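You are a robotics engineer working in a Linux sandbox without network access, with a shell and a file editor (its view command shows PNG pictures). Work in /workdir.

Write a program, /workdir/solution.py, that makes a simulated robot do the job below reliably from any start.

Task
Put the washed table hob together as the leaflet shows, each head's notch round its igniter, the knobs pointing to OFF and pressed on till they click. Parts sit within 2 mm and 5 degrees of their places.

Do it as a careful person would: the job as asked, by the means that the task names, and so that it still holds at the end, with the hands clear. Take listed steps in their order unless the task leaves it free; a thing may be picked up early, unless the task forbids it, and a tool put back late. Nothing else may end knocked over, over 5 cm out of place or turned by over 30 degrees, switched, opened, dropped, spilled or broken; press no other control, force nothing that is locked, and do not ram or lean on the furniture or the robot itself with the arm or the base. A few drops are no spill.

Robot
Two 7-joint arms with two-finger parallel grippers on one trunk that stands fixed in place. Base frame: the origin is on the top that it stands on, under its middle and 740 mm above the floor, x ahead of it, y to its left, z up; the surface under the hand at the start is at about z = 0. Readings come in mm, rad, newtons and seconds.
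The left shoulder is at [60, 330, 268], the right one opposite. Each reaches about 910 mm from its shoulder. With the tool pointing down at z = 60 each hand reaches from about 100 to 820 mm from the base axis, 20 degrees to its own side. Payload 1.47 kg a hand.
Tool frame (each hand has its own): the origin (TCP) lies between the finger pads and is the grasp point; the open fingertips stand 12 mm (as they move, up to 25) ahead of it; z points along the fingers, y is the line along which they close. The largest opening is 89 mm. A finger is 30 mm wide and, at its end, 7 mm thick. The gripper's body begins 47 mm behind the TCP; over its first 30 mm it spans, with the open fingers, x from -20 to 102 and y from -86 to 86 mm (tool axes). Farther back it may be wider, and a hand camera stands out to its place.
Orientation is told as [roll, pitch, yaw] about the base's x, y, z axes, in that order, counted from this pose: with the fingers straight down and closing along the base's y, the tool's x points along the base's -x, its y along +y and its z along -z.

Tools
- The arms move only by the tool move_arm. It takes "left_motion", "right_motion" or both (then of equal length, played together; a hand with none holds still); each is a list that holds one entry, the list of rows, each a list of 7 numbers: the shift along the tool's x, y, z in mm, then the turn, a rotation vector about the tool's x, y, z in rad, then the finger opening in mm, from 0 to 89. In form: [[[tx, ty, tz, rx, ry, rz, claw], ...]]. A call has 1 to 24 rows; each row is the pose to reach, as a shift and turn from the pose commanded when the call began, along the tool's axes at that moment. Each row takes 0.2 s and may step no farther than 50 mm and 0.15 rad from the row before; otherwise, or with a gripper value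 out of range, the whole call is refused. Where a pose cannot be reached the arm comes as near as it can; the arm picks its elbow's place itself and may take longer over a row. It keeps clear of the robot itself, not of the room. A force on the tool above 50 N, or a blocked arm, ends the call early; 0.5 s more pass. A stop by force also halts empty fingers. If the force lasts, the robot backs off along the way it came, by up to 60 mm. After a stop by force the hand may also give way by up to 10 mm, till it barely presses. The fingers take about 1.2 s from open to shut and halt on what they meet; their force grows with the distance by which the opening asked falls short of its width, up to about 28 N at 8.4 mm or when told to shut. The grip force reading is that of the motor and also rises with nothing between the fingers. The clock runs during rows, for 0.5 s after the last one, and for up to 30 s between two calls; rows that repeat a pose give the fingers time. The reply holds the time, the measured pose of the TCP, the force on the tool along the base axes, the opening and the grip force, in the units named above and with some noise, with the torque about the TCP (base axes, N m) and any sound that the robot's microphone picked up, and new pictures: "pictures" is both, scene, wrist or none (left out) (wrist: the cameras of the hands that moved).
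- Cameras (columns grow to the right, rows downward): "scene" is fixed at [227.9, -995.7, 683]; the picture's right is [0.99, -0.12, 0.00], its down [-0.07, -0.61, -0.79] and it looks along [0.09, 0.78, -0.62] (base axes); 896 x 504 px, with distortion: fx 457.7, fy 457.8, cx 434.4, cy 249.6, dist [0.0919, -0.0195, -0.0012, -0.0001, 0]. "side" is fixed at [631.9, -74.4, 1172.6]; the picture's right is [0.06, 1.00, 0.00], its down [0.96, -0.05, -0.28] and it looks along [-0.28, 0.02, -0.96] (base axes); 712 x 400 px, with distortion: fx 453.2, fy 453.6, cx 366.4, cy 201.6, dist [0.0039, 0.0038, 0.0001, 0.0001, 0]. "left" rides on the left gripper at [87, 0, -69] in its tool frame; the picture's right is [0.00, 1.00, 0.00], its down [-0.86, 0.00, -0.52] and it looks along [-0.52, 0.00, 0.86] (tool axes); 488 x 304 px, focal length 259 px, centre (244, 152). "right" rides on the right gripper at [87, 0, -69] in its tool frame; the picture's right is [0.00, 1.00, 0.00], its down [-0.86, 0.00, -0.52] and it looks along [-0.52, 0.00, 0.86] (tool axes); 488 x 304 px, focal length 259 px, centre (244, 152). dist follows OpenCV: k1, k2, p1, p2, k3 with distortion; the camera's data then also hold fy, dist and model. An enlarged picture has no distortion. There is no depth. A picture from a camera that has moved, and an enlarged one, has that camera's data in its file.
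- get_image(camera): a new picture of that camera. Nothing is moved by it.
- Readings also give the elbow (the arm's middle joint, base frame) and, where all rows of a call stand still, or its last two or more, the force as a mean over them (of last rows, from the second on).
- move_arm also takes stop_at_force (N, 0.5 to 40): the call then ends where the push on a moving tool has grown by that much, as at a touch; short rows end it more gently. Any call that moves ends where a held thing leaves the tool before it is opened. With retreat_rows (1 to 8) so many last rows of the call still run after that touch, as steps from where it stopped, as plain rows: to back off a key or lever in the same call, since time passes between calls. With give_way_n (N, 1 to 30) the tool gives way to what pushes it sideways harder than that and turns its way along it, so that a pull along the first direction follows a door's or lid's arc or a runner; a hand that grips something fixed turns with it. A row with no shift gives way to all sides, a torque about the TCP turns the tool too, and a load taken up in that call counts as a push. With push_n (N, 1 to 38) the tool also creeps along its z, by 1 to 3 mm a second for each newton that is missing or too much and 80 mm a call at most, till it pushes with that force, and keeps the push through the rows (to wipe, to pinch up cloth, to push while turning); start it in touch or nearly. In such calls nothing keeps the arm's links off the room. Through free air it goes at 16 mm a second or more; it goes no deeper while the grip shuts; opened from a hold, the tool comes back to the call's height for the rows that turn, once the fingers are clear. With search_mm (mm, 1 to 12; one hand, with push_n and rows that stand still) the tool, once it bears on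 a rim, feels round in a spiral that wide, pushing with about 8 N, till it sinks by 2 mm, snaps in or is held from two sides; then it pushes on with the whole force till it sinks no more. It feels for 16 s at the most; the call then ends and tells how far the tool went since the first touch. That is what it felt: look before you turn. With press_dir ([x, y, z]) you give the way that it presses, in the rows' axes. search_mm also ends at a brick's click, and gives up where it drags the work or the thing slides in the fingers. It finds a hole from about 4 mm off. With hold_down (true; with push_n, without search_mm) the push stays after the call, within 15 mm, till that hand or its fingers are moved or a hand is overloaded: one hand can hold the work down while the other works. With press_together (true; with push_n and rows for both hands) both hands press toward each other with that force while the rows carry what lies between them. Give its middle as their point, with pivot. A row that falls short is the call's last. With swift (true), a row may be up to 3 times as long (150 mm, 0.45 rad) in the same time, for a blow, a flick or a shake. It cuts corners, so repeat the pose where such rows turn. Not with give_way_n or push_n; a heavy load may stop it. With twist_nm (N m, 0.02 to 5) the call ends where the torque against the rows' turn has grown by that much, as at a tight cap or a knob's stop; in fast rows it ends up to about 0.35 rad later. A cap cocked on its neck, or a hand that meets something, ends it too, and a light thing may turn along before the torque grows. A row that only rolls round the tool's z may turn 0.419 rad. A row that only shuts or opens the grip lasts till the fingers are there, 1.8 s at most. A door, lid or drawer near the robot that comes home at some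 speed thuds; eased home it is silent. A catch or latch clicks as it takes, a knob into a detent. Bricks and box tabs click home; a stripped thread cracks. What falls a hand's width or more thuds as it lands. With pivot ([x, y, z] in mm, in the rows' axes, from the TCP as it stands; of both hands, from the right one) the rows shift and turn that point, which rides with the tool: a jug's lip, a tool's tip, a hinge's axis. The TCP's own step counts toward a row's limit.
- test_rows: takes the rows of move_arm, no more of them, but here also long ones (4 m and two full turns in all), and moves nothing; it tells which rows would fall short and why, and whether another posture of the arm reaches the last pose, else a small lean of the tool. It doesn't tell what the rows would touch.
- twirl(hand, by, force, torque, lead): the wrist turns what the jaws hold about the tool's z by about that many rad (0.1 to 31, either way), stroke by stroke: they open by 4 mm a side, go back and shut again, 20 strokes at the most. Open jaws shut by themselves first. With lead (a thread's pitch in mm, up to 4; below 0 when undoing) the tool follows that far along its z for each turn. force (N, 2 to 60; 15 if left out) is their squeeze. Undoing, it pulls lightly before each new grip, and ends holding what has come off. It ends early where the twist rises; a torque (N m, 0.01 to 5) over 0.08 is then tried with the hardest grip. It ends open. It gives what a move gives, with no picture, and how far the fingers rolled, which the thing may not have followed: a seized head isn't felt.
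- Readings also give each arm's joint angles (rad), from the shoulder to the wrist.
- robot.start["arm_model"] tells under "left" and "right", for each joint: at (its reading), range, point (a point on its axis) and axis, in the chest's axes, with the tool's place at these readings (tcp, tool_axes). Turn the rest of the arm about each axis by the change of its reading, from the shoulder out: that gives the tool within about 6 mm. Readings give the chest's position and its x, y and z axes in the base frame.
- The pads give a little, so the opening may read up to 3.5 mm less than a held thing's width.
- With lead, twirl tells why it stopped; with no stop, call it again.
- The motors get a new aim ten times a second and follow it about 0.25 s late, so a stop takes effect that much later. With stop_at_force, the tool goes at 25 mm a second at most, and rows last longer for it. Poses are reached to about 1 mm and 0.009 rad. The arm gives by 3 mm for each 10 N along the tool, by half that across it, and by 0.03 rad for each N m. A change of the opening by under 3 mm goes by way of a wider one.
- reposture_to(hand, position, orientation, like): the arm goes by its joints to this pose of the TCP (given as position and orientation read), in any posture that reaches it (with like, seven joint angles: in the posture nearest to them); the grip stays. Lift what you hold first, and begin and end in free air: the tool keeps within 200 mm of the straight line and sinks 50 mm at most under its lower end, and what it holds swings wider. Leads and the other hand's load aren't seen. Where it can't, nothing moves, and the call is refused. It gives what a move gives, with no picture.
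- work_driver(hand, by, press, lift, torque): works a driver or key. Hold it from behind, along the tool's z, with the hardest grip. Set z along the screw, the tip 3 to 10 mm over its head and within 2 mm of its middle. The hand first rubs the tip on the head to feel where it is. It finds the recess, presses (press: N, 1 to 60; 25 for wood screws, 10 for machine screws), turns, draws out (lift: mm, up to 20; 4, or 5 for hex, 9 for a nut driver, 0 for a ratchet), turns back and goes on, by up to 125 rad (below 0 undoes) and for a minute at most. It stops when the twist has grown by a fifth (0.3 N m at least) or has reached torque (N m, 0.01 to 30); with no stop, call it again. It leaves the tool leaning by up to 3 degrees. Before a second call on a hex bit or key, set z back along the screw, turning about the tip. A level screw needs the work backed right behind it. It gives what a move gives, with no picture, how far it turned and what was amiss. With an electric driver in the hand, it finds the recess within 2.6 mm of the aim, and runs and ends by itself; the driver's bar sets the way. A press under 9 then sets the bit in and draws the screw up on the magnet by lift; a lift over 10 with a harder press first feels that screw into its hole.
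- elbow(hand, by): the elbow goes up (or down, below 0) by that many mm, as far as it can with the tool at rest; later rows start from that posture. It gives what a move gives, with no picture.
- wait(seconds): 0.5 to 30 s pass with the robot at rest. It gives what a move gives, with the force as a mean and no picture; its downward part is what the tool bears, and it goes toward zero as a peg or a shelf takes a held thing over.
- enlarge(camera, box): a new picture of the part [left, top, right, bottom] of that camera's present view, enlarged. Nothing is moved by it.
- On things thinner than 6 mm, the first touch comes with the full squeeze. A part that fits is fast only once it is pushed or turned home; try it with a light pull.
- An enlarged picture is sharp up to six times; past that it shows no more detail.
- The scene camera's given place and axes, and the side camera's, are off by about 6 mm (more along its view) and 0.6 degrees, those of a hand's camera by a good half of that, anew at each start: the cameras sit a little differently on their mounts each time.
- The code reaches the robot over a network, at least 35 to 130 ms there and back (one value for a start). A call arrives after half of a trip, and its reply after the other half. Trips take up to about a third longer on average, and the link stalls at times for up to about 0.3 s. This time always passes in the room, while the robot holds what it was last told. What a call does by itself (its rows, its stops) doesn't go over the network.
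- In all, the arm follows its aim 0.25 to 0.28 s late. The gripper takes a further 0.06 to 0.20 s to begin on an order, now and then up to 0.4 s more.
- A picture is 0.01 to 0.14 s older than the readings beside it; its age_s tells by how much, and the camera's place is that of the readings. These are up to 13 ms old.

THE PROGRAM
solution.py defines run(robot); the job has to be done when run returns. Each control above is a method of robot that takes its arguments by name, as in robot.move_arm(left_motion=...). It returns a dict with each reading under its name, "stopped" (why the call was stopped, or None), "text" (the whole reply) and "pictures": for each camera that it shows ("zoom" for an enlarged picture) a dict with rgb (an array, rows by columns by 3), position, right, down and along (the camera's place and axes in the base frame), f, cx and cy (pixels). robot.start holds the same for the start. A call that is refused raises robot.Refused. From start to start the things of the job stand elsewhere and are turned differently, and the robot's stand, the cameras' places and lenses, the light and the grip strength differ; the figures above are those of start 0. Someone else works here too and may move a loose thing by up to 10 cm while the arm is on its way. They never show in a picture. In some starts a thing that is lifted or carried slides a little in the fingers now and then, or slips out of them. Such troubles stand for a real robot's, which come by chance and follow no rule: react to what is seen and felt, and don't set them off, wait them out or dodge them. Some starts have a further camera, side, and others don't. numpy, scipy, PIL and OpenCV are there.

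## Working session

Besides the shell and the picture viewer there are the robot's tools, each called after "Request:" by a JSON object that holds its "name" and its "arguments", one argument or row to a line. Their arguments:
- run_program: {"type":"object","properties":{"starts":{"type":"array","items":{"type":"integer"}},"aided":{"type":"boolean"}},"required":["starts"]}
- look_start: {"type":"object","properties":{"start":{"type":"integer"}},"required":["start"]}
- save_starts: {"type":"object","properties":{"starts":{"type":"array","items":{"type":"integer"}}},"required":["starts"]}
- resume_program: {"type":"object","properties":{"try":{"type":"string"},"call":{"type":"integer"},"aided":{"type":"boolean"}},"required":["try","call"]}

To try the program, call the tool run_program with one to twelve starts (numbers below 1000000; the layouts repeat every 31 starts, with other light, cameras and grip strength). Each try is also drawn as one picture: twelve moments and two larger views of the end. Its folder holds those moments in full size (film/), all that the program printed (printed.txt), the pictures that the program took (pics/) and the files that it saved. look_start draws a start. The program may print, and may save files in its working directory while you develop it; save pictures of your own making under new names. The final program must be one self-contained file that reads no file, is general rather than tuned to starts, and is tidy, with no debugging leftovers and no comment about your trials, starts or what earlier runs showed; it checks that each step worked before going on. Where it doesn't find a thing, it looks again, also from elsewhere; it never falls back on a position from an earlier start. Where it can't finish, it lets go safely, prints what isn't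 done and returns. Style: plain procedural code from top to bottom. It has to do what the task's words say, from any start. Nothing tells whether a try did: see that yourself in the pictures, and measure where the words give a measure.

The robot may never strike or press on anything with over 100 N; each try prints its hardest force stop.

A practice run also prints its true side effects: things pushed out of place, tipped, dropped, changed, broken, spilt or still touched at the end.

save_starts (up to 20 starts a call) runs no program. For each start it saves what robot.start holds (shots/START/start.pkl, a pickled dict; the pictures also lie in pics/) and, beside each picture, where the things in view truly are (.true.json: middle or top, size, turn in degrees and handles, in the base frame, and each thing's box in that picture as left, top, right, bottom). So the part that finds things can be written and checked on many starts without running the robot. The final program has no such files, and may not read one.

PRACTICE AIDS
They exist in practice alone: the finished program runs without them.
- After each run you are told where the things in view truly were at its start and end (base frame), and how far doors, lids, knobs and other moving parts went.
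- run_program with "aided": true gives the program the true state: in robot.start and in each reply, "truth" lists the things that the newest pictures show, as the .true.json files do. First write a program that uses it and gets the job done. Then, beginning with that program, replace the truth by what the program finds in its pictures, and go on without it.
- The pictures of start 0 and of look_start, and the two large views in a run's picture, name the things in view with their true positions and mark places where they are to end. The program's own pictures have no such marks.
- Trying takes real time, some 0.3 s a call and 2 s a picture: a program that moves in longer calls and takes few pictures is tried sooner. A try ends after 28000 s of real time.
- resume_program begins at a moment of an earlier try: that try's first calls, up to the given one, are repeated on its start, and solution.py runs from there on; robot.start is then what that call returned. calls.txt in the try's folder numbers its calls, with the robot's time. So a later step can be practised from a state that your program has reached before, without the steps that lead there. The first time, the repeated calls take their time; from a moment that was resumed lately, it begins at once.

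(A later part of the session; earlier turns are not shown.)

```bash
cd /workdir; cat src/e_arms.py src/f_room.py
```

```text
# -------------------------------------------------------------------- arms

def make_arm(robot, name):
    picture = robot.start["pictures"][name]
    side = 1 if name == "left" else -1
    arm = Record(robot=robot, name=name, side=side, shoulder=np.array([60.0, 330.0 * side, 268.0]), opening=89.0,
                 tint=np.ones(3), calibrated=False, parked=False, load=None, clicks=0, lens=picture["f"])
    take_readings(arm, robot.start)
    arm.mount = between(arm.tool, camera_of(picture))
    arm.aim = arm.tool
    return arm


def take_readings(arm, reply):
    axes = Rotation.from_euler("xyz", reply[arm.name + "_orientation"]).as_matrix() @ DOWN
    arm.tool = frame(reply[arm.name + "_position"], axes)
    arm.width = reply[arm.name + "_width"]
    arm.force = np.array(reply.get(arm.name + "_mean force", reply[arm.name + "_wrist_force"]))
    arm.joints = reply[arm.name + "_joint angles"]
    arm.elbow = np.array(reply[arm.name + "_elbow"])
    arm.stopped = reply.get("stopped")
    arm.clicks += "snap" in str(reply.get("heard", ""))


def rows_to(arm, poses):
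    """Rows for the poses, their turns counted on past half a turn."""
    rows, turn = [], np.zeros(3)
    for where in poses:
        shift, short_way = np.split(untwist(between(arm.aim, where)), 2)
        long_way = short_way * (1 - TURN / max(np.linalg.norm(short_way), 1e-6))
        turn = min(short_way, long_way, key=lambda way: np.linalg.norm(way - turn))
        rows.append([*map(float, shift), *map(float, turn), arm.opening])
    return rows


def move(arm, poses, opening=None, **options):
    """Takes the tool through the poses; True if it came to the last one without a stop.

    Rows count from the pose last commanded, which is kept as arm.aim and put right by the readings."""
    arm.parked = False
    if opening is not None:
        arm.opening = float(min(opening, 89.0))
    for start in range(0, len(poses), 22):
        some = poses[start:start + 22]
        take_readings(arm, arm.robot.move_arm(**{arm.name + "_motion": [rows_to(arm, some)]}, **options))
        arm.aim = some[-1]
        error = untwist(between(arm.aim, arm.tool))
        shift, turn = np.linalg.norm(error[:3]), np.linalg.norm(error[3:])
        if turn > 0.014 or "measured" in (arm.stopped or ""):
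            arm.aim = arm.tool
        elif arm.stopped or shift > 2.0:
            arm.aim = frame(arm.tool[:3, 3], arm.aim[:3, :3])
        if arm.stopped or shift > 15.0 or turn > 0.05:
            return False
    return True


def thinned(poses, count):
    """At most so many of the poses, the last among them."""
    return poses[::-int(np.ceil(len(poses) / count))][::-1]


def in_reach(arm, poses):
    """Asks the robot whether the arm can pass through the poses from where it is now."""
    try:
        reply = arm.robot.test_rows(**{arm.name + "_motion": [rows_to(arm, thinned(poses, 24))]})
    except arm.robot.Refused:
        return False
    return "every row is in reach" in reply["text"]


def straight(start, goal, step=46.0):
    """Poses on the straight way to goal, near enough to each other to serve as rows."""
    shift, turn = goal[:3, 3] - start[:3, 3], untwist(between(start, goal))[3:]
    count = int(np.ceil(max(np.linalg.norm(shift) / step, np.linalg.norm(turn) / 0.14, 1)))
    return [frame(start[:3, 3] + shift * k / count, start[:3, :3] @ Rotation.from_rotvec(turn * k / count).as_matrix())
            for k in range(1, count + 1)]


def go(arm, goal, opening=None, step=46.0, **options):
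    return move(arm, straight(arm.aim, goal, step) + [goal], opening, **options)


def rise(arm, height, opening=None, step=46.0):
    """Goes straight up, or back along the fingers where the arm cannot do that."""
    goal = raised(arm.aim, height)
    if tilt(goal) < 175 * DEG and not in_reach(arm, [goal]):
        goal = arm.aim @ pose((0, 0, -height))
    go(arm, goal, opening, step)


def lift_elbow(arm):
    """Brings up an elbow that has rolled over to the side, where it hangs low."""
    if abs(np.sin(arm.joints[1]) * np.sin(arm.joints[2])) > 0.4:
        take_readings(arm, arm.robot.elbow(hand=arm.name, by=300))


def descend(arm, goal, stages, up=UP, held=np.eye(4)):
    """Goes down to goal in stages (height left, step), each taking out the error that the one before left.

    The error is taken at the held pose.  False after a touch."""
    for height, step in stages:
        arm.aim = pose((arm.tool @ held - arm.aim @ held)[:3, 3]) @ arm.aim
        if not move(arm, straight(arm.aim, pose(height * up) @ goal, step), stop_at_force=6):
            return False
    return True


def set_fingers(arm, opening):
    move(arm, [arm.aim], opening)


def shoot(arm):
    picture = arm.robot.get_image(camera=arm.name)["pictures"][arm.name]
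    return Record(arm=arm, picture=picture, tool=arm.tool, width=arm.width)


def shoot_close(arm, point, half):
    """An enlarged picture that reaches about half mm to each side of a point."""
    x, y, depth = between(arm.tool @ arm.mount, pose(point))[:3, 3]
    size = np.clip(arm.lens * half / max(depth, 30.0), 26, 152) * np.array([1.6, 1.0])
    middle = np.clip(arm.lens * np.array([x, y]) / max(depth, 30.0) + (244, 152), size, (488, 304) - size)
    box = [int(round(value)) for value in (*(middle - size), *(middle + size))]
    picture = arm.robot.enlarge(camera=arm.name, box=box)["pictures"]["zoom"]
    return Record(arm=arm, picture=picture, tool=arm.tool, width=arm.width)


# ---------------------------------------------------------------- the room
# What stands in the way is kept as a map of heights.

CELL = 2.5
MAP_CORNER = np.array([-400.0, -1100.0])
TALL = 2000.0


def disc(x, y, radius):
    return hoop(radius, 0, (x, y), 24)[:, :2]


def slab(where, x_from, x_to, half_y):
    corners = [(x_from, -half_y, 0), (x_to, -half_y, 0), (x_to, half_y, 0), (x_from, half_y, 0)]
    return placed(where, np.array(corners))[:, :2]


def solids(form, where):
    """Heights and outlines of the tubes and blocks of an upright shape."""
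    for x, y, inner, outer, _, top in form.tubes:
        x, y, z = placed(where, np.array([(x, y, top)]))[0]
        yield z, [disc(x, y, radius) for radius in (outer, inner) if radius > 0]
    for inside, low, high in form.blocks:
        yield where[2, 3] + high[2], [slab(where @ inside, low[0], high[0], high[1])]


def obstacles(world, without, fine):
    """Heights and outlines of all known things but the parts in without; parts count as solid unless fine."""
    things = [(60, disc(0, 0, 53)), (100, slab(pose(), -115, 73, 29)), (TALL, slab(pose(), -300, 18, 19))]
    for arm in world.arms:
        things += [(15, disc(*arm.shoulder[:2], 64)), (TALL, disc(*arm.shoulder[:2], 52)),
                   (70, slab(pose(arm.shoulder), -100, 0, 35))]
    standing = [part for part in world.parts if part.where is not None]
    if world.leaflet is None:
        things.append((270, slab(pose(), 480, 1000, 1100)))
    else:
        things += [(1.37 * (x + 108), slab(world.leaflet, x, 96, 214)) for x in range(-96, 96, 12)]
        wall = max([slab(world.leaflet, -96, 96, 210)[:, 0].max()] + [part.where[0, 3] + 62 for part in standing])
        things.append((TALL, slab(pose(), wall, 1000, 1100)))
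    if world.hob is not None:
        things += [(PLATE_Z, slab(world.hob, -175, 175, 115)), (39, slab(world.hob @ pose((0, 115, 0)), 112, 128, 24))]
    things = [(height, [corners]) for height, corners in things]
    if world.hob is not None:
        things += solids(hob_shape(), world.hob)
    for part in standing:
        if any(part is other for other in without):
            continue
        if fine and tilt(part.where) < 5 * DEG:
            things += solids(part.form, part.where)
        else:
            points = placed(part.where, outline(part.form))
            things.append((points[:, 2].max(), [cv2.convexHull(points[:, :2].astype(np.float32))[:, 0]]))
    return things


def outline(form):
    """Points on the cylinder that encloses a part."""
    return np.vstack([hoop(form.radius, z, count=16)[:, :3] for z in (0, form.height)] + [np.zeros(3)])


def height_maps(world, margins, without=(), fine=False):
    """Maps on which everything is wider by each of the margins."""
    heights = np.zeros((int(2200 / CELL), int(1400 / CELL)), np.float32)
    for height, outlines in sorted(obstacles(world, without, fine), key=lambda thing: thing[0]):
        cells = [np.rint((corners - MAP_CORNER) / CELL).astype(np.int32) for corners in outlines]
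        cv2.fillPoly(heights, cells, float(height))
    sizes = [2 * int(round(margin / CELL)) + 1 for margin in margins]
    return [cv2.dilate(heights, cv2.getStructuringElement(cv2.MORPH_ELLIPSE, (size, size))) for size in sizes]


def intrusion(heights, tools, points):
    """For each tool pose, how far it would have to rise for the points to clear the map."""
    points = placed(tools, points)
    return (pick_pixels(heights, (points[..., :2] - MAP_CORNER) / CELL) - points[..., 2]).max(-1)


def hand_points(opening):
    """Points on the fingers, the gripper's body, its camera and the wrist, in the tool frame."""
    finger = finger_points(opening)
    wrist = [hoop(52, z, count=12)[:, :3] for z in (-120, -180, -240, -300)]
    camera = [lattice([58, 80, 105], span(30, 30), [-43]), lattice([112], span(18, 18), [-86]), [(85, 0, -108)]]
    return np.vstack([finger, finger * (1, -1, 1), lattice(span(38, 19), span(52, 26), [-40]),
                      lattice([-60], span(30, 30), [-66, -115]), *camera, *wrist])


def roll_of(arm, tools):
    """The tool's heading counted from the line out of the shoulder; the wrist cannot pass through 0."""
    out = tools[..., :3, 3] - 250 * tools[..., :3, 2] - arm.shoulder
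    return (heading(tools) - np.arctan2(out[..., 1], out[..., 0])) % TURN


def wrist_roll(arm):
    return np.pi + arm.side * arm.joints[6]


def column_gap(arm, tools):
    """For each tool pose, how near the hand comes to the axis of either arm's column."""
    points = placed(tools, np.vstack([lattice([-20, 40, 102], span(86, 43), [-47, -77]),
                                      lattice(span(15, 15), span(44, 44), [10]), hoop(45, -180, count=8)[:, :3]]))
    return np.hypot(points[..., 0] - arm.shoulder[0], abs(points[..., 1]) - abs(arm.shoulder[1])).min(-1)


def strain(arm, tools):
    """A cost for each tool pose: 0 where the arm is at ease, infinite where it cannot get."""
    axis = tools[..., :3, 2]
    flange = tools[..., :3, 3] - 250 * axis - arm.shoulder
    out = flange * (1, 1, 0)
    spread = np.linalg.norm(out, axis=-1)
    out -= (out * axis).sum(-1, keepdims=True) * axis
    stretch = np.linalg.norm(flange - 76 * out / np.linalg.norm(out, axis=-1, keepdims=True), axis=-1)
    roll, gap = abs(roll_of(arm, tools) - np.pi), column_gap(arm, tools)
    neighbour = np.hypot(flange[..., 0], flange[..., 1] + 2 * arm.shoulder[1])
    cost = 0.1 * roll ** 2 + np.maximum(0, stretch - 600) / 40 + np.maximum(0, 150 - stretch) / 40
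    cost += np.maximum(0, 300 - neighbour) / 60 + np.maximum(0, 88 - gap) / 10
    possible = (stretch > 113) & (stretch < 642) & (spread > 120) & (roll < 163 * DEG) & (gap > 64) & (neighbour > 180)
    return np.where(possible, cost, np.inf)


def swing(arm, start, goal, roll):
    """Poses from start to goal on an arc well clear of the shoulder, the wrist turning on from roll."""
    ends = []
    for tool in (start, goal):
        x, y = tool[:2, 3] - arm.shoulder[:2]
        bearing, yaw = np.arctan2(y, x), heading(tool)
        yaw += TURN * round(((roll_of(arm, tool) if ends else roll) + bearing - yaw) / TURN)
        lean = Rotation.from_matrix(pose(yaw=-yaw)[:3, :3] @ tool[:3, :3] @ DOWN).as_rotvec()
        ends.append(np.r_[np.hypot(x, y), bearing, tool[2, 3], yaw, lean])
    change, (first, last) = ends[1] - ends[0], (end[0] for end in ends)
    length = np.linalg.norm([change[0], change[1] * max(first, last, 190), change[2]])
    count, poses = int(np.ceil(max(length / 30, np.linalg.norm(change[3:]) / 0.135, 1))), []
    for k in range(count + 1):
        radius, bearing, z, yaw, *lean = ends[0] + change * k / count
        radius = max(radius, min(190, first + 25 * k, last + 25 * (count - k)))
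        position = (*(arm.shoulder[:2] + radius * np.array([np.cos(bearing), np.sin(bearing)])), z)
        poses.append(pose(position, yaw) @ frame((0, 0, 0), Rotation.from_rotvec(lean).as_matrix() @ DOWN))
    return np.array(poses)


def cheapest_track(places, costs):
    """One place out of each row of places, from the middle of the first row to the middle of the last."""
    lanes = np.arange(places.shape[1])
    total, choices = np.where(lanes == len(lanes) // 2, 0.0, np.inf), []
    for k in range(1, len(places)):
        length = np.linalg.norm(places[k][:, None] - places[k - 1][None], axis=2) + 1
        sums = total + np.where(length < 56, length ** 1.2 * (costs[k][:, None] + costs[k - 1][None]), np.inf)
        choices.append(sums.argmin(1))
        total = sums.min(1)
    track = [len(lanes) // 2]
    for choice in reversed(choices):
        track.insert(0, choice[track[0]])
    return np.arange(len(places)), np.array(track)


def routes(world, arm, start, goal, opening, roll, load=None, held=None):
    """Ways from start to goal that keep the hand off everything, the best first.

    A load goes low and round other things, so that it falls only a little if it slips."""
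    arc, points = swing(arm, start, goal, roll), hand_points(opening)
    along = np.gradient(arc[:, :2, 3] @ (1, 1j)) + 1e-6
    shifts = np.outer(1j * along / abs(along), span(170, 10))
    tools = np.repeat(arc[:, None], shifts.shape[1], axis=1)
    tools[..., :2, 3] += np.stack([shifts.real, shifts.imag], -1)
    if load is not None:
        points = np.vstack([points, placed(held, outline(load.form))])
    needs = [tools[..., 2, 3] + intrusion(np.maximum(heights + 20, 70) if load is None else heights + 13, tools, points)
             for heights in height_maps(world, (22, 12, 0), [load])]
    if load is None:
        needs = np.maximum(needs, tools[..., 2, 3])
    costs = needs + np.array([0, 30, 400])[:, None, None]
    tools[..., 2, 3] = np.choose(costs.argmin(0), needs)
    costs = 1 + (costs.min(0) - (costs.min() if load else arc[:, None, 2, 3])) / (15 if load else 60)
    if load is not None:
        x, y = tools[..., 0, 3], tools[..., 1, 3]
        costs += 20 * ((x < 60) | (y < world.table[0]) | (y > world.table[1]))
    ease, ways = np.minimum(strain(arm, tools), 100), []
    for care, stiffness in ((1, 0), (8, 0.01), (1, 1)):
        poses = tools[cheapest_track(tools[..., :2, 3], costs + care * ease + stiffness * abs(shifts))]
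        z = np.r_[start[2, 3], poses[:, 2, 3], goal[2, 3]]
        distance = abs(np.arange(len(z))[:, None] - np.arange(len(z)))
        poses[:, 2, 3] = (z[None] - 45 * np.maximum(distance - 1, 0)).max(1)[1:-1]
        if z.max() < 700 and not any(np.allclose(poses, other) for other in ways):
            ways.append(poses)
            way = [start]
            for where in (*poses, goal):
                if not np.allclose(where, way[-1], atol=1e-3):
                    way += straight(way[-1], where, 49)
            yield way[1:] + [goal]


def follow_route(world, arm, goal):
    """Takes the first route that is in reach, if need be after drawing back along the fingers."""
    held = arm.load.held if arm.load else None
    for back in (0, 80):
        start = arm.aim @ pose((0, 0, -back))
        lead = straight(arm.aim, start, 20) if back else []
        for way in routes(world, arm, start, goal, max(arm.width, arm.opening), wrist_roll(arm), arm.load, held):
            if in_reach(arm, lead + way):
                arrived = move(arm, lead + way)
                if arrived and not arm.load:
                    lift_elbow(arm)
                return arrived
    return False


def reposture(arm, goal):
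    """Rises clear of everything and goes to goal by the joints, into an untwisted posture; True if it did."""
    for height in (120, 340):
        if arm.aim[2, 3] < height:
            rise(arm, height - arm.aim[2, 3])
    x, y = goal[:2, 3] - arm.shoulder[:2]
    joints = [-arm.side * np.arctan2(y, x), -0.4, 0, 2.2, 0, 1.3, arm.side * (roll_of(arm, goal) - np.pi)]
    if arm.tool[2, 3] < 200:
        return False
    try:
        take_readings(arm, arm.robot.reposture_to(
            hand=arm.name, position=goal[:3, 3].tolist(), like=[float(angle) for angle in joints],
            orientation=Rotation.from_matrix(goal[:3, :3] @ DOWN).as_euler("xyz").tolist()))
    except arm.robot.Refused:
        return False
    arm.aim = arm.tool
    return apart(arm.tool, goal) < 15


def park(world, arm):
    """Takes the hand up and out to its own side and untwists the arm; True if it is there."""
    if not arm.parked:
        goal = tool_pose(arm.shoulder + (0, 310 * arm.side, 92), -90 * DEG * arm.side)
        arrived = follow_route(world, arm, goal)
        arm.parked = (arrived and abs(arm.joints[2]) < 0.9) or reposture(arm, goal) or arrived
    return arm.parked


def make_room(world, arm):
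    return all(park(world, other) for other in world.arms if other is not arm)


def travel(world, arm, goal, opening=None):
    """Brings the tool to goal, with the other arm out of the way; True if it got there."""
    if opening is not None:
        arm.opening = float(min(opening, 89.0))
    return make_room(world, arm) and follow_route(world, arm, goal)


def look_at(world, arm, point, distance, leans=(0, 15, -15, 31), roll=np.pi):
    """Brings the camera to that distance from a point and faces it; True if it got there.

    leans are the tool's, in degrees, the preferred one first."""
    yaws, ranks = lattice(np.arange(0, 360, 10) * DEG, np.arange(len(leans))).T
    tools = np.array([tool_pose((0, 0, 0), yaw, leans[int(rank)] * DEG) for yaw, rank in zip(yaws, ranks)])
    cameras = tools @ arm.mount
    tools[:, :3, 3] = point - distance * cameras[:, :3, 2] - cameras[:, :3, 3]
    cost = 0.3 * strain(arm, tools) + abs(roll_of(arm, tools) - roll) + 0.6 * ranks
    cost[intrusion(np.maximum(height_maps(world, [22])[0] + 20, 70), tools, hand_points(89)) > 0] = np.inf
    for _ in range(3):
        best = cost.argmin()
        if np.isfinite(cost[best]) and travel(world, arm, tools[best], 89):
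            return True
        cost[abs(wrapped(yaws - yaws[best])) < 35 * DEG] = np.inf
    return False
```

```bash
cd /workdir; cat src/g_survey.py src/g_tumbled.py
```

```text
# ------------------------------------------------------------------ survey

# Where an arm looks down from: distance and bearing from its shoulder, camera height.
FIRST_LOOKS = ((410, -50, 540), (410, 5, 540), (400, 60, 520))
MORE_LOOKS = ((260, -85, 480), (270, -20, 480), (260, 100, 480), (520, -25, 480), (520, 30, 480), (260, 40, 480))

# From where a camera looks at the hob to be calibrated: wrist roll and distance.
STATIONS = ((70, 250), (110, 140), (150, 140), (210, 250), (250, 140), (290, 140),
            (250, 250), (180, 140), (120, 140), (90, 250))


def look_down(world, arm, looks):
    """Pictures of the table from those of the places that the arm can reach."""
    for distance, bearing, height in looks:
        point = arm.shoulder * (1, 1, 0) + distance * pose(yaw=bearing * DEG * arm.side)[:3, 0]
        if look_at(world, arm, point, height, (31, 20)):
            yield shoot(arm)


def calibrate(world):
    """Measures the hob and the true mounts of both hand cameras together; True if the pictures agree."""
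    form, close = hob_shape(), []
    for arm in world.arms:
        wide = []
        for size, (roll, distance) in zip(list(SEATS) * 5, STATIONS):
            seat, spindle = (placed(world.hob, np.array([(*spots[size], 70.0)]))[0] for spots in (SEATS, SPINDLES))
            far = distance > 200
            if len(wide) < 6 and look_at(world, arm, (seat + spindle) / 2 if far else seat, distance, roll=roll * DEG):
                wide.append(shoot(arm))
                close += [shoot_close(arm, seat, 42)] + ([shoot_close(arm, spindle, 32)] if far else [])
        if len(wide) < 2:
            return False
        adjust(world, form, [arm], wide, (12, 8, 5, 3, 2, 1.5))
        arm.calibrated = True
    return adjust(world, form, world.arms, close, (3, 2, 1.2, 0.7, 0.5)) > 0.45


def adjust(world, form, arms, shots, reaches):
    """Shifts the hob's pose and these arms' camera mounts so that the shots fit best; gives the quality."""
    first = {arm.name: 3 + 6 * k for k, arm in enumerate(arms)}

    def hob_for(values):
        return world.hob @ pose((values[0], values[1], 0), values[2])

    def pose_for(values, view):
        return view.camera @ between(view.camera @ twist(values[first[view.arm.name]:]), hob_for(values))

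    spread = (8, 8, 0.04) + (5, 5, 5, 0.008, 0.008, 0.008) * len(arms)
    values, quality = align(form, [make_view(shot) for shot in shots], pose_for, spread, reaches)
    world.hob = hob_for(values)
    for arm in arms:
        arm.mount = arm.mount @ twist(values[first[arm.name]:])
    return quality


def note_parts(world, shots):
    """Gives every loose part that the shots show its place, on the table or on the hob's plate."""
    loose = [part for part in world.parts if not part.done and part.held is None]
    forms = list({id(part.form): part.form for part in loose}.values())
    seen = []
    for view in map(make_view, shots):
        seen += [one for one in sightings(view, forms, world.leaflet) if not over_hob(world, one.where, -10)]
        if any(part.lifts for part in loose):
            seen += [one for one in sightings(view, [part.form for part in loose if part.lifts], None, PLATE_Z)
                     if over_hob(world, one.where, 0)
                     and all(apart(one.where, world.hob @ pose((*spot, 0))) > 14 for spot in SEATS.values())]
    seen = [one for one in pooled(seen) if one.weight > 0.55
            and sum(form is one.form and apart(one.where, place) < 15 for form, place in world.empty) < 2
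            and not any(part.done and part.form is one.form and apart(one.where, part.where) < 25
                        for part in world.parts)]
    for form in forms:
        takers = [part for part in loose if part.form is form]
        for one in [one for one in seen if one.form is form][:len(takers)]:
            part = min(takers, key=lambda part: 150 if part.where is None else apart(part.where, one.where))
            takers = [other for other in takers if other is not part]
            if part.where is None or (one.weight > 0.65 and 12 < apart(part.where, one.where) < 150):
                part.where = one.where


def stack_at(world, where):
    """The parts that are at that place, from the bottom up."""
    return [part for part in world.parts if part.where is not None and apart(part.where, where) < 15]


def over_hob(world, where, margin):
    x, y = between(world.hob, where)[:2, 3]
    return abs(x) < 175 + margin and abs(y) < 115 + margin


def survey(world):
    """Finds the hob, the leaflet and the parts, and calibrates the cameras; False if the hob isn't found."""
    shots = []
    for looks in (FIRST_LOOKS, MORE_LOOKS):
        for arm in world.arms:
            new = list(look_down(world, arm, looks))
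            if new and looks is FIRST_LOOKS:
                arm.tint = wood_tint([make_view(shot) for shot in new])
            shots += new
        views = [make_view(shot) for shot in shots]
        if world.leaflet is None:
            world.leaflet = find_leaflet(views)
        if world.hob is None:
            world.hob = find_hob(views)
            if world.hob is not None and not calibrate(world):
                world.hob = None
        if world.hob is not None:
            note_parts(world, shots)
            if world.leaflet is not None and all(part.where is not None for part in world.parts):
                break
    if world.leaflet is not None:
        views = [make_view(shot) for shot in shots]
        world.leaflet = fit(leaflet_shape(), views, world.leaflet, (8, 8, 0.01, 1e-4, 1e-4, 0.04), (14, 9, 5, 3))[0]
    return world.hob is not None


# ------------------------------------------------------------ fallen parts

def paint_of(view, kind):
    """Which pixels have the colour of that kind of part, or of the table."""
    red, green, blue = cv2.split(view.smooth)
    hue = (blue - red) / (blue + red + 10)
    wood = green[(abs(hue + 0.28) < 0.08) & (green > 0.65 * red) & (view.free > 0)]
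    light = green / np.percentile(wood if wood.size > 0.15 * green.size else np.minimum(green, 150), 65)
    mask = {"table": (abs(hue + 0.28) < 0.07) & (light > 0.55),
            "dish": (hue > -0.1) & (light < 0.8),
            "head": (hue > np.where(light < 0.6, -0.275, -0.22)) & (light > 0.3),
            "ring": (hue < -0.39) & (green > 0.55 * red),
            "cap": (light < 0.45) | ((hue > -0.2) & (light < 0.9))}.get(kind, (light < 0.5) & (green > 0.6 * red))
    return mask.astype(np.float32)


def unexplained(world, view, kind):
    """The view with the edges of all known things masked, and the kind's colour where they do not account for it."""
    free, weight = view.free.copy(), np.ones(view.free.shape, np.float32)

    def pixels_of(points):
        return project(view, points).clip(-3000, 3000).astype(np.int32)

    known = [(part.form, part.where) for part in world.parts if part.where is not None]
    for form, where in known:
        if form.kind != "support":
            cv2.fillConvexPoly(weight, cv2.convexHull(pixels_of(placed(where, form.edges[:, :3]))), 0.5)
    for form, where in known + [(hob_shape(), world.hob)]:
        for pixel in pixels_of(placed(where, edges_in_sight(form, where, view)[:, :3])).tolist():
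            cv2.circle(free, pixel, 3, 0, -1)
    if world.leaflet is not None:
        cv2.fillConvexPoly(weight, cv2.convexHull(pixels_of(placed(world.leaflet, leaflet_shape().top[:, :3]))), 0.0)
    return Record(**{**vars(view), "free": free}), cv2.GaussianBlur(paint_of(view, kind) * weight, (0, 0), 1.0)


def tilts(step, most):
    """Turns that spread the z axis evenly over all directions up to most from the vertical."""
    index = np.arange(int(TURN * (1 - np.cos(most)) / step ** 2) + 1)
    angle = np.arccos(1 - (1 - np.cos(most)) * index / index[-1])
    return [twist([0, 0, 0, a * np.cos(2.4 * k), a * np.sin(2.4 * k), 0]) for k, a in zip(index, angle)]


def resting_places(maps, spots, points):
    """The spots, each raised till the points round it rest on one of the height maps."""
    cells = ((spots[:, None] + points)[..., :2] - MAP_CORNER) / CELL
    floor, top = ((pick_pixels(heights, cells) - points[:, 2]).max(1) for heights in maps)
    places = np.vstack([np.c_[spots[:, :2], floor], np.c_[spots[:, :2], top][top > floor + 5]])
    return places[places[:, 2] < 140]


def fallen_sightings(world, form, view):
    """Poses round the middle of the picture at which it may show the part, lying any way up."""
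    large, (bare, paint) = form.radius > 40, unexplained(world, view, form.kind)
    peaks = cv2.dilate(paint, np.ones((3, 3), np.uint8))
    eye, ray = view.camera[:3, 3], view.camera[:3, 2]
    near = eye - ray * eye[2] / ray[2]
    spots = near + lattice(span(260, 4), span(260, 4), [0])
    spots = spots[pick_pixels(view.free, project(view, spots + 20 * UP)) > 0]
    maps = [height_maps(world, [0], without, True)[0] for without in (world.parts, ())]
    found = []
    for turn in tilts(9 * DEG, 75 * DEG) if large else tilts(16 * DEG, np.pi):
        turn = turn @ pose((0, 0, -form.core[1]))
        core, around = placed(turn, hoop(*form.core, count=14)[:, :3]), hoop(form.radius + 9, 0, count=10)[:, :3]
        if large:
            around = placed(turn, np.vstack([around, around * (form.circles[1][0] - 10) / (form.radius + 9)]))
        lowest = min(placed(turn, form.edges[:, :3]), key=lambda point: point[2])
        body = np.vstack([placed(turn, hoop(form.radius - 3, form.core[1] - 3, count=12)[:, :3]), lowest])
        places = resting_places(maps, spots, body)
        pixels = project(view, places[:, None] + core)
        seen = pick_pixels(view.free, pixels)
        colour = (pick_pixels(peaks, pixels) * seen).sum(1) / np.maximum(seen.sum(1), 10)
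        places, colour = places[colour > 0.45], colour[colour > 0.45]
        if len(places):
            colour -= pick_pixels(paint, project(view, places[:, None] + around)).mean(1)
            poses = shifted(turn, places)
            rims = rims_in_sight(form, pose(near) @ turn, view)
            merit = edge_match([bare], rims[::len(rims) // 30], poses, 4.0) + 0.6 * colour
            merit -= 0.25 * (abs(turn[2, 2]) < 0.55 and form.kind != "knob")
            found += [Record(form=form, where=poses[k], merit=merit[k])
                      for k in np.argsort(-merit)[:4] if merit[k] > 0.8]
    return pooled(found)


def overturned_heads(world, form, view):
    """Poses at which the picture may show a head on its face; it is sought by its circles, being as pale as the hob."""
    underside, found = Record(circles=[(form.radius, 15.5), (10.6, form.height)]), []
    for floor in (0.0, PLATE_Z):
        for match, _, where in round_things(view, [underside], floor):
            if over_hob(world, where, 0) == bool(floor):
                where = turned_to_fit(form, [view], where @ twist([0, 0, form.height, np.pi, 0, 0]), 1.5)
                where, quality = fit(form, [view], where, (2, 2, 0.01, 1e-4, 1e-4, 0.05), (2.5, 2))
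                found.append(Record(form=form, where=where, merit=match + quality))
    return found


def distinct(found, count, angle):
    """The best poses of a list of (merit, pose) that differ from each other by that angle."""
    kept = []
    for _, where in sorted(found, key=lambda pair: -pair[0]):
        if len(kept) < count and all(np.linalg.norm(untwist(between(other, where))[3:]) > angle for other in kept):
            kept.append(where)
    return kept


def trial_poses(form, guess, spins):
    """For each way that a part near guess may be turned, the stack of poses in which it may then be."""
    large = form.radius > 40
    places = core_of(form, guess) + lattice(span(12, 3), span(12, 3), span(12, 3))
    for turn in tilts(6 * DEG, 80 * DEG) if large else tilts(13 * DEG, np.pi):
        if not large or tilt(between(guess, turn)) < 25 * DEG:
            for angle in spins:
                spun = turn @ pose((0, 0, -form.core[1]), angle)
                above = places[places[:, 2] + placed(spun, form.edges[:, :3])[:, 2].min() > -3]
                if len(above):
                    yield shifted(spun, above)


def fit_freely(form, views, start):
    where = fit(form, views, start, (3, 3, 3, 0.12, 0.12, 0.1), (3.0, 2.0))[0]
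    return fit(form, views, where, (2, 2, 2, 0.06, 0.06, 0.1), (1.5, 1.0, 0.7, 0.5))


def fit_round_part(form, views, guess):
    """Poses and qualities of the ways in which the edges of a round part fit close pictures."""
    found = []
    for poses in trial_poses(form, guess, [0]):
        rims = [rims_in_sight(form, poses[0], view) for view in views]
        merit = sum(edge_match([view], some[::len(some) // 40 or 1], poses, 3.0) for view, some in zip(views, rims))
        found.append((merit.max(), poses[merit.argmax()]))
    return [fit_freely(form, views, turned_to_fit(form, views, start, 2.0)) for start in distinct(found, 8, 15 * DEG)]


def fit_knob(form, views, guess):
    """The same for a knob, which rests on its base, on the side or an end of its fin, or on its top."""
    middle, fits = middle_of(form, guess), []
    places = lattice(middle[0] + span(14, 2), middle[1] + span(14, 2), [PLATE_Z * (middle[2] > 45)])
    paints = [cv2.dilate(paint_of(view, form.kind), np.ones((7, 7), np.uint8)) for view in views]
    for about_x, about_y in ((0, 0), (125, 0), (0, 92), (0, -92), (180, 0)):
        turn, found = twist([0, 0, 0, about_x * DEG, about_y * DEG, 0]) @ pose((0, 0, -form.height / 2)), []
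        turn = raised(turn, -placed(turn, form.edges[:, :3])[:, 2].min())
        for angle in np.arange(0, TURN, 10 * DEG):
            poses, merit = shifted(pose(yaw=angle) @ turn, places), 0
            for view, paint in zip(views, paints):
                edges = edges_in_sight(form, poses[len(poses) // 2], view)[::3]
                merit += edge_match([view], edges, poses, 2.0)
                merit += 1.2 * pick_pixels(paint, project(view, placed(poses, edges[:, :3]))).mean(1)
            found.append((merit.max(), poses[merit.argmax()]))
        fits += [fit_freely(form, views, start) for start in distinct(found, 3, 15 * DEG)]
    return fits


def fit_support(form, views, guess):
    """The same for a pan support, by its outline: all its points must fall on black."""
    gaps, points, found, fits = [], form.edges[:, :3], [], []
    for view in views:
        scale = pixels_per_mm(view, guess)
        paint = cv2.morphologyEx(paint_of(view, form.kind), cv2.MORPH_CLOSE, np.ones((int(4 * scale),) * 2, np.uint8))
        gaps.append(cv2.distanceTransform((1 - paint).astype(np.uint8), cv2.DIST_L2, 5) / scale)

    def misses(values, start):
        pixels = [project(view, placed(start @ twist(values), points)) for view in views]
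        return np.concatenate([map_coordinates(gap, at.T[::-1], order=1, mode="nearest")
                               for gap, at in zip(gaps, pixels)])

    few = points[np.linspace(0, len(points) - 1, 60).astype(int)]
    for poses in trial_poses(form, guess, np.arange(0, form.period, 5 / form.radius)):
        middle, miss = poses[len(poses) // 2], 0
        for view, gap in zip(views, gaps):
            offsets = project(view, placed(middle, few)) - project(view, middle[:3, 3])
            miss += np.minimum(pick_pixels(gap, project(view, poses[:, None, :3, 3]) + offsets), 5).mean(1)
        found.append((-miss.min(), poses[miss.argmin()]))
    for start in distinct(found, 10, 10 * DEG):
        result = least_squares(misses, np.zeros(6), args=(start,), loss="cauchy", f_scale=1.5, max_nfev=25,
                               x_scale=np.repeat([1, 1 / form.radius], 3))
        fits.append((start @ twist(result.x), np.mean(np.exp(-result.fun / 0.5))))
    return fits


def right_face_up(form, views, where):
    """A ring or cap has the same outline either way up: the ring's slots and the cap's spigot tell which it is."""
    other = where @ twist([0, 0, 2 * form.core[1], np.pi, 0, 0])
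    upright, flipped = (where, other) if where[2, 2] > 0 else (other, where)
    if form.kind == "cap":
        spigot = edge_match(views, hoop(form.radius - 12.7, 0), shifted(flipped, lattice(*[span(1, 1)] * 3)), 0.5)
        return flipped if spigot.max() > 0.4 else upright
    lights = [colours(view, upright, hoop(form.radius - 3, form.height, count=240))[0] for view in views]
    slots = [np.mean(abs(light - np.roll(light, 4))) / light.mean() for light in lights]
    return flipped if max(slots) < 0.15 else upright


def lying_pose(form, views, guess):
    """How a part near guess lies, by close pictures from two sides; None if they do not show it."""
    method, least = {"knob": (fit_knob, 0.47), "support": (fit_support, 0.72)}.get(form.kind, (fit_round_part, 0.58))
    where, quality = max(method(form, views, guess), key=lambda result: result[1], default=(None, 0))
    if quality < least:
        return None
    return right_face_up(form, views, where) if form.kind in ("ring", "cap") else where


def inspect(world, part, guess):
    """Looks closely from two sides at what lies at guess; gives its pose if it is that part, else None."""
    form, middle, views = part.form, middle_of(part.form, guess), []
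    part.where = guess
    for arm in nearest_first(world, middle):
        for roll in (130, 230):
            if len(views) < 2 and any(look_at(world, arm, middle, distance, (15, 0, 31), roll * DEG)
                                      for distance in (190, 240)):
                views.append(make_view(shoot_close(arm, middle, form.radius + 25)))
    part.where = None
    where = lying_pose(form, views, guess) if views else None
    if where is None or any(other.form is form for other in stack_at(world, where)):
        return None
    if over_hob(world, pose(middle_of(form, where)), -5) and middle_of(form, where)[2] < PLATE_Z:
        return None
    if tilt(where) < 4 * DEG and where[2, 3] < 4:
        return pose(where[:3, 3] * (1, 1, 0), heading(where))
    return where


def nearest_first(world, point):
    return sorted(world.arms, key=lambda arm: np.linalg.norm(point[:2] - arm.shoulder[:2]))


def look_round(world, point):
    """Pictures of one place from several sides."""
    near, far = nearest_first(world, point)
    steep, aslant = (31, 15, 0), (15, 31, 0)
    for arm, roll, leans in ((near, 180, steep), (near, 90, aslant), (near, 270, aslant), (far, 180, aslant)):
        if look_at(world, arm, point * (1, 1, 0), 360, leans, roll * DEG):
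            yield shoot(arm)


def lose(part, arm=None):
    """Notes that the part is not where it was thought to be; one that has left the arm's fingers is adrift."""
    part.last_seen, part.adrift = part.where, arm is not None
    if part.adrift:
        part.last_seen, arm.load = arm.tool @ part.held, None
    part.where = part.held = None


def find_among(world, part, guesses):
    """Inspects the guesses in turn; True if one of them is the part."""
    for guess in guesses:
        part.where = inspect(world, part, guess)
        if part.where is not None:
            return True
    return False


def look_for(world, part):
    """Looks for a lost part round the place where it was last seen, then all over the table; True if it is found.

    A part that has been lifted may lie any way up, so it gets a close look even if it seems to stand."""
    if part.lifts and not part.adrift and find_among(world, part, [part.last_seen]):
        return True
    point, doubtful = part.last_seen[:3, 3], []
    searches = [look_round(world, point)]
    searches += [look_down(world, arm, looks)
                 for looks in (FIRST_LOOKS, MORE_LOOKS) for arm in nearest_first(world, point)]
    for search in searches:
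        shots = []
        for shot in search:
            shots.append(shot)
            note_parts(world, [shot])
            guess = part.where
            if guess is not None:
                if part.lifts and not find_among(world, part, [guess]):
                    part.where = guess
                return True
        seen = pooled([one for shot in shots for one in fallen_sightings(world, part.form, make_view(shot))])
        likely = [one.where for one in seen[:6] if one.weight > 0.95]
        if find_among(world, part, likely):
            return True
        doubtful += seen[len(likely):]
    return find_among(world, part, [one.where for one in pooled(doubtful)[:10]])


# ------------------------------------------------------------- moved parts

def scene_view(world):
    """The view of the fixed camera with the robot masked, taken as an enlargement since that has no distortion."""
    robot = world.arms[0].robot
    rows, columns = robot.start["pictures"]["scene"]["rgb"].shape[:2]
    picture = robot.enlarge(camera="scene", box=[0, 0, columns, rows])["pictures"]["zoom"]
    view = plain_view(picture, camera_of(picture), np.ones(3))
    view.middle += world.scene_shift
    cube = lattice(*[(-1, 1)] * 3)
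    for arm in world.arms:
        joints = [arm.shoulder * (1, 1, 0), arm.shoulder, arm.elbow, arm.tool[:3, 3] - 250 * arm.tool[:3, 2]]
        links = [np.vstack([a + half * cube, b + half * cube]) for a, b, half in zip(joints, joints[1:], (55, 90, 90))]
        for points in (*links, placed(arm.tool, hand_points(89))):
            cv2.fillConvexPoly(view.free, cv2.convexHull(project(view, points).astype(np.int32)), 0)
    view.smooth *= wood_tint([view])
    return view


def bareness(view, parts, shifts):
    """For each part and each shift in pixels, the share of its place at which the picture shows bare table."""
    table = paint_of(view, "table") * view.free
    places = [project(view, placed(part.where, hoop(*part.form.core)[:, :3])) for part in parts]
    return np.array([pick_pixels(table, pixels + shifts[:, None]).mean(1) for pixels in places])


def align_scene(world):
    """Finds the shift of the fixed camera's picture that puts the known parts in their places."""
    shifts, known = lattice(span(20, 1), span(20, 1)), [part for part in world.parts if part.where is not None]
    if known:
        world.scene_shift = shifts[bareness(scene_view(world), known, shifts).sum(0).argmin()]


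def track_others(world, target, views):
    """Looks for a part, tall enough to be hit by a load, that the views show to be gone; True if there was one."""
    for part in world.parts:
        waiting = part is not target and not part.done and part.where is not None
        if waiting and part.form.height > 20 and part.alarms < 2:
            for view in views:
                play = max(7 * pixels_per_mm(view, part.where), 3.0)
                if bareness(view, [part], play * lattice(span(1, 0.125), span(1, 0.125))).min() > 0.38:
                    part.alarms += 1
                    lose(part)
                    look_for(world, part)
                    return True
    return False
```

```bash
cd /workdir; cat src/h_plan.py
```

```text
# ---------------------------------------------------------------- planning

HOVER = 80.0
LIFT = 14.0
ABOVE_SEAT = 27.0
TIGHT = 5.0
LEANING = 12 * DEG


def grip(width, tips, turn, lean=0.0, shift=0.0, offset=0.0, cost=0.0):
    """A grasp: the tool's pose in the part's frame, with the fingertips' lowest corner at height tips.

    The fingers are off the part's middle by shift along their width and by offset along their closing line."""
    tool = tool_pose((shift - 12 * np.sin(lean), offset, tips + 13 * abs(np.sin(lean))), 0.0, lean)
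    tool = pose(yaw=turn) @ tool @ pose((0, 0, -tip_reach(width)))
    return Record(tool=tool, width=width, opening=width + 18, cost=cost + 3 * abs(lean) + 0.3 * abs(shift))


def grips_for(form, exact):
    """The ways to hold a part; exact ones leave its marks in the camera's sight."""
    turns = np.arange(0, 360, 15) * DEG
    leans = np.array([0, -10, 10, -19, 19, -27, -36, -45]) * DEG
    if form.kind == "dish":
        return [grip(4.5, 4.5, turn, lean, offset=side * (form.radius - 1.8), cost=-6 * lean)
                for turn in turns for side in (-1, 1) for lean in leans[leans <= 0]]
    if form.kind == "support":
        return [grip(38.2, 45.5, turn) for turn in turns[::6]]
    if form.kind == "knob":
        shifts = (0,) if exact else (0, -7, 7)
        return ([grip(11.8, 15.5, turn, 0.0, shift) for turn in turns[::12] for shift in shifts] +
                [grip(35.0, 2.5, turn, lean, shift, cost=1.5) for turn in turns for lean in leans for shift in shifts])
    if form.kind == "head":
        return [grip(2 * form.radius + 1, 9.8, turn, lean, cost=0.5 * abs(turn - np.pi) * exact)
                for turn in turns for lean in leans if not exact or abs(turn - np.pi) < 50 * DEG]
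    return [grip(2 * form.radius, 2.5 if form.kind == "ring" else 6.8, turn, lean) for turn in turns for lean in leans]


def goal_of(world, part, size):
    """Where the part belongs on the hob's side of that size."""
    z, yaw = STEPS[part.form.kind]
    return world.hob @ pose((*(SPINDLES if part.form.kind == "knob" else SEATS)[size], z), yaw)


def open_goals(world, part):
    if part.form.size:
        return [goal_of(world, part, part.form.size)]
    goals = [goal_of(world, part, size) for size in SPINDLES]
    return [goal for goal in goals if not any(other.done and apart(other.where, goal) < 20 for other in world.parts)]


def hover_over(where, hold):
    """The tool's pose from which it goes along its fingers to the grasp."""
    return where @ hold.tool @ pose((0, 0, -HOVER))


def access(arm, maps, tools, before, opening):
    """The cost of bringing the tool to each pose from the pose before it."""
    ends, cost = np.stack([tools, before]), strain(arm, tools) + 0.3 * strain(arm, before)
    return cost + sum(np.where(intrusion(heights, ends, hand_points(opening)).max(0) > 0, price, 0)
                      for heights, price in zip(maps, (np.inf, 6, 0.7, 0.7)))


def maps_round(world, part, where):
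    return height_maps(world, (0, 5, 15, 27), [part] + stack_at(world, where), True)


def pick_cost(arm, maps, part, start, hold):
    """The cost of taking the part at start by that grip; what has failed before costs more."""
    tool = start @ hold.tool
    cost = hold.cost + 0.3 * arm.parked + float(access(arm, maps, tool, hover_over(start, hold), hold.opening))
    cost += 0.1 * abs(wrapped(heading(tool) - heading(arm.aim)))
    return cost + sum(2.0 for other, failed in part.failures
                      if other is arm and abs(wrapped(heading(tool) - heading(failed))) < 25 * DEG)


def plans_for(world, part, start, goal, purpose):
    """All ways to take the part from start to goal, or to a pose that looks the same; the best first."""
    at_start, at_goal = maps_round(world, part, start), maps_round(world, part, goal)
    goals = np.array([goal @ pose(yaw=angle) for angle in np.arange(0, TURN - 0.01, part.form.period or 15 * DEG)])
    plans = []
    for arm in world.arms:
        for hold in grips_for(part.form, purpose == "seat"):
            cost = pick_cost(arm, at_start, part, start, hold)
            if np.isfinite(cost):
                tools = goals @ hold.tool
                costs = access(arm, at_goal, tools, raised(tools, ABOVE_SEAT), hold.opening - 5)
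                costs += 0.1 * abs(roll_of(arm, tools) - roll_of(arm, start @ hold.tool))
                costs += 3.0 * part.stuck.count((arm.name, purpose))
                if np.isfinite(costs.min()):
                    plans.append(Record(arm=arm, grip=hold, goal=goals[costs.argmin()], purpose=purpose,
                                        cost=cost + costs.min()))
    return sorted(plans, key=lambda plan: plan.cost)


def direct_plans(world, part, start):
    plans = [plan for goal in open_goals(world, part)
             for plan in plans_for(world, part, start, goal, "seat")]
    return sorted(plans, key=lambda plan: plan.cost)


def free_spots(world, part, near):
    """Bare places among the things on the table where the part can be put down, the nearest first."""
    spots = lattice(np.arange(130, 600, 35), span(700, 35))
    crowded = pick_pixels(height_maps(world, [part.form.radius + 45], [part])[0], (spots - MAP_CORNER) / CELL) > 0
    spots = spots[~crowded & (spots[:, 1] > world.table[0]) & (spots[:, 1] < world.table[1])]
    return [pose((x, y, 0)) for x, y in sorted(spots, key=lambda spot: np.linalg.norm(spot - near[:2, 3]))]


def relay_plans(world, part):
    """Ways to a place on the table from which the part can go to the hob in one move."""
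    goals = open_goals(world, part)
    placers = [arm for arm in world.arms
               if any(np.linalg.norm(goal[:2, 3] - arm.shoulder[:2]) < 680 for goal in goals)]
    spots = [spot for spot in free_spots(world, part, part.where)
             if any(250 < np.linalg.norm(spot[:2, 3] - arm.shoulder[:2]) < 620 for arm in placers)]
    for spot in spots[:40:3]:
        for angle in np.arange(0, part.form.period or 1.0, 60 * DEG):
            onward = direct_plans(world, part, spot @ pose(yaw=angle))
            for plan in plans_for(world, part, part.where, spot @ pose(yaw=angle), "relay")[:3] if onward else ():
                plan.cost = max(plan.cost, onward[0].cost)
                yield plan


def righting_grips(form, where):
    """Grips across the level diameter of a small part that lies on its side or back, each with the lean to let go at.

    Where no lean of the tool would tip the part onto its base, it is only moved to where there is more room."""
    x, y, z = core_of(form, where)
    tips = max(z - 8, placed(where, form.edges[:, :3])[:, 2].min() + 2, 2)
    shifts = (0, -7, 7) if form.kind == "knob" else (0,)
    for turn in np.arctan2(where[1, 2], where[0, 2]) + np.arange(0, 360, 15) * DEG:
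        for lean, shift in lattice(np.array([-33, -28, -15, 0, 15, 27]) * DEG, shifts):
            hold = grip(2 * form.radius, tips, turn, lean, shift)
            hold.tool = between(where, pose((x, y, 0)) @ hold.tool)
            if abs(hold.tool[2, 1]) < 0.14:
                leans = np.arange(0, 85, 4) * DEG
                left = [tilt(tool_pose((0, 0, 0), 0, angle) @ np.linalg.inv(hold.tool)) for angle in leans]
                tipping = min(left) < (45 if form.kind == "knob" else 73) * DEG
                hold.cost = 0.3 * abs(shift) + (2 * min(left) if tipping else 12 + abs(lean))
                yield hold, leans[np.argmin(left)] if tipping else lean


def righting_plans(world, part):
    """Ways to let a tumbled part go over a bare place, turned so far that it tips onto its base.

    The fingers then point across the arm, which keeps the wrist high."""
    at_start, (wide,) = maps_round(world, part, part.where), height_maps(world, [45], [part])
    spots = np.array(free_spots(world, part, part.where)[:80]).reshape(-1, 4, 4)[:, :3, 3]
    plans = []
    for hold, lean in righting_grips(part.form, part.where):
        tool = tool_pose((0, 0, 0), 0, lean)
        points = np.vstack([hand_points(89), placed(np.linalg.inv(hold.tool), part.form.edges[::4, :3])])
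        tool = raised(tool, 4 - placed(tool, points)[:, 2].min())
        for arm in world.arms:
            cost = pick_cost(arm, at_start, part, part.where, hold)
            if np.isfinite(cost) and len(spots):
                bearings = np.arctan2(spots[:, 1] - arm.shoulder[1], spots[:, 0] - arm.shoulder[0])
                tools = np.array([pose(spot, bearing + roll) @ tool
                                  for spot, bearing in zip(spots, bearings) for roll in (90 * DEG, 270 * DEG)])
                costs = strain(arm, tools) + 0.002 * np.linalg.norm(tools[:, :3, 3] - part.where[:3, 3], axis=1)
                costs[intrusion(wide, tools, points) > 0] = np.inf
                plans += [Record(arm=arm, grip=hold, goal=tools[k] @ np.linalg.inv(hold.tool), purpose="tip",
                                 cost=cost + costs[k]) for k in np.argsort(costs)[:9:4] if np.isfinite(costs[k])]
    return sorted(plans, key=lambda plan: plan.cost)


def can_carry(world, part, plan, lead):
    """Asks the robot whether the arm can go through the lead poses to the grasp and take the part to its goal."""
    arm, grasp, release = plan.arm, part.where @ plan.grip.tool, plan.goal @ plan.grip.tool
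    roll = roll_of(arm, hover_over(part.where, plan.grip))
    ways = routes(world, arm, raised(grasp, LIFT), raised(release, ABOVE_SEAT), plan.grip.width, roll,
                  part, np.linalg.inv(plan.grip.tool))
    way = next(ways, None)
    return way is not None and in_reach(arm, [*lead, grasp, *thinned(way, 22 - len(lead)), release])


def reachable(world, part, plan):
    """Whether the arm can follow the plan from where it is now."""
    arm, hover = plan.arm, hover_over(part.where, plan.grip)
    if not make_room(world, arm):
        return False
    way = next(routes(world, arm, arm.aim, hover, plan.grip.opening, wrist_roll(arm)), None)
    return way is not None and can_carry(world, part, plan, thinned(way, 11))


def plan_groups(world, part):
    """Roomy plans come before tight ones, and those straight to the hob before those by way of the table."""
    if tilt(part.where) < 75 * DEG:
        direct = direct_plans(world, part, part.where)
        yield (plan for plan in direct if plan.cost < TIGHT)
        yield (plan for plan in relay_plans(world, part) if plan.cost < TIGHT)
        yield (plan for plan in direct if plan.cost >= TIGHT)
        yield (plan for plan in relay_plans(world, part) if plan.cost >= TIGHT)
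    if tilt(part.where) > LEANING and part.form.radius < 40:
        yield righting_plans(world, part)


def choose_plan(world, part):
    """The best plan that an arm can follow, or None."""
    for plans in plan_groups(world, part):
        refused = []
        for plan in plans:
            if len(refused) == 5:
                break
            if not any(plan.arm is other.arm and apart(plan.goal, other.goal) < 20
                       and abs(heading(between(plan.grip.tool, other.grip.tool))) < 20 * DEG for other in refused):
                if reachable(world, part, plan):
                    return plan
                if not refused and not plan.arm.parked and park(world, plan.arm) and reachable(world, part, plan):
                    return plan
                refused.append(plan)
    return None
```

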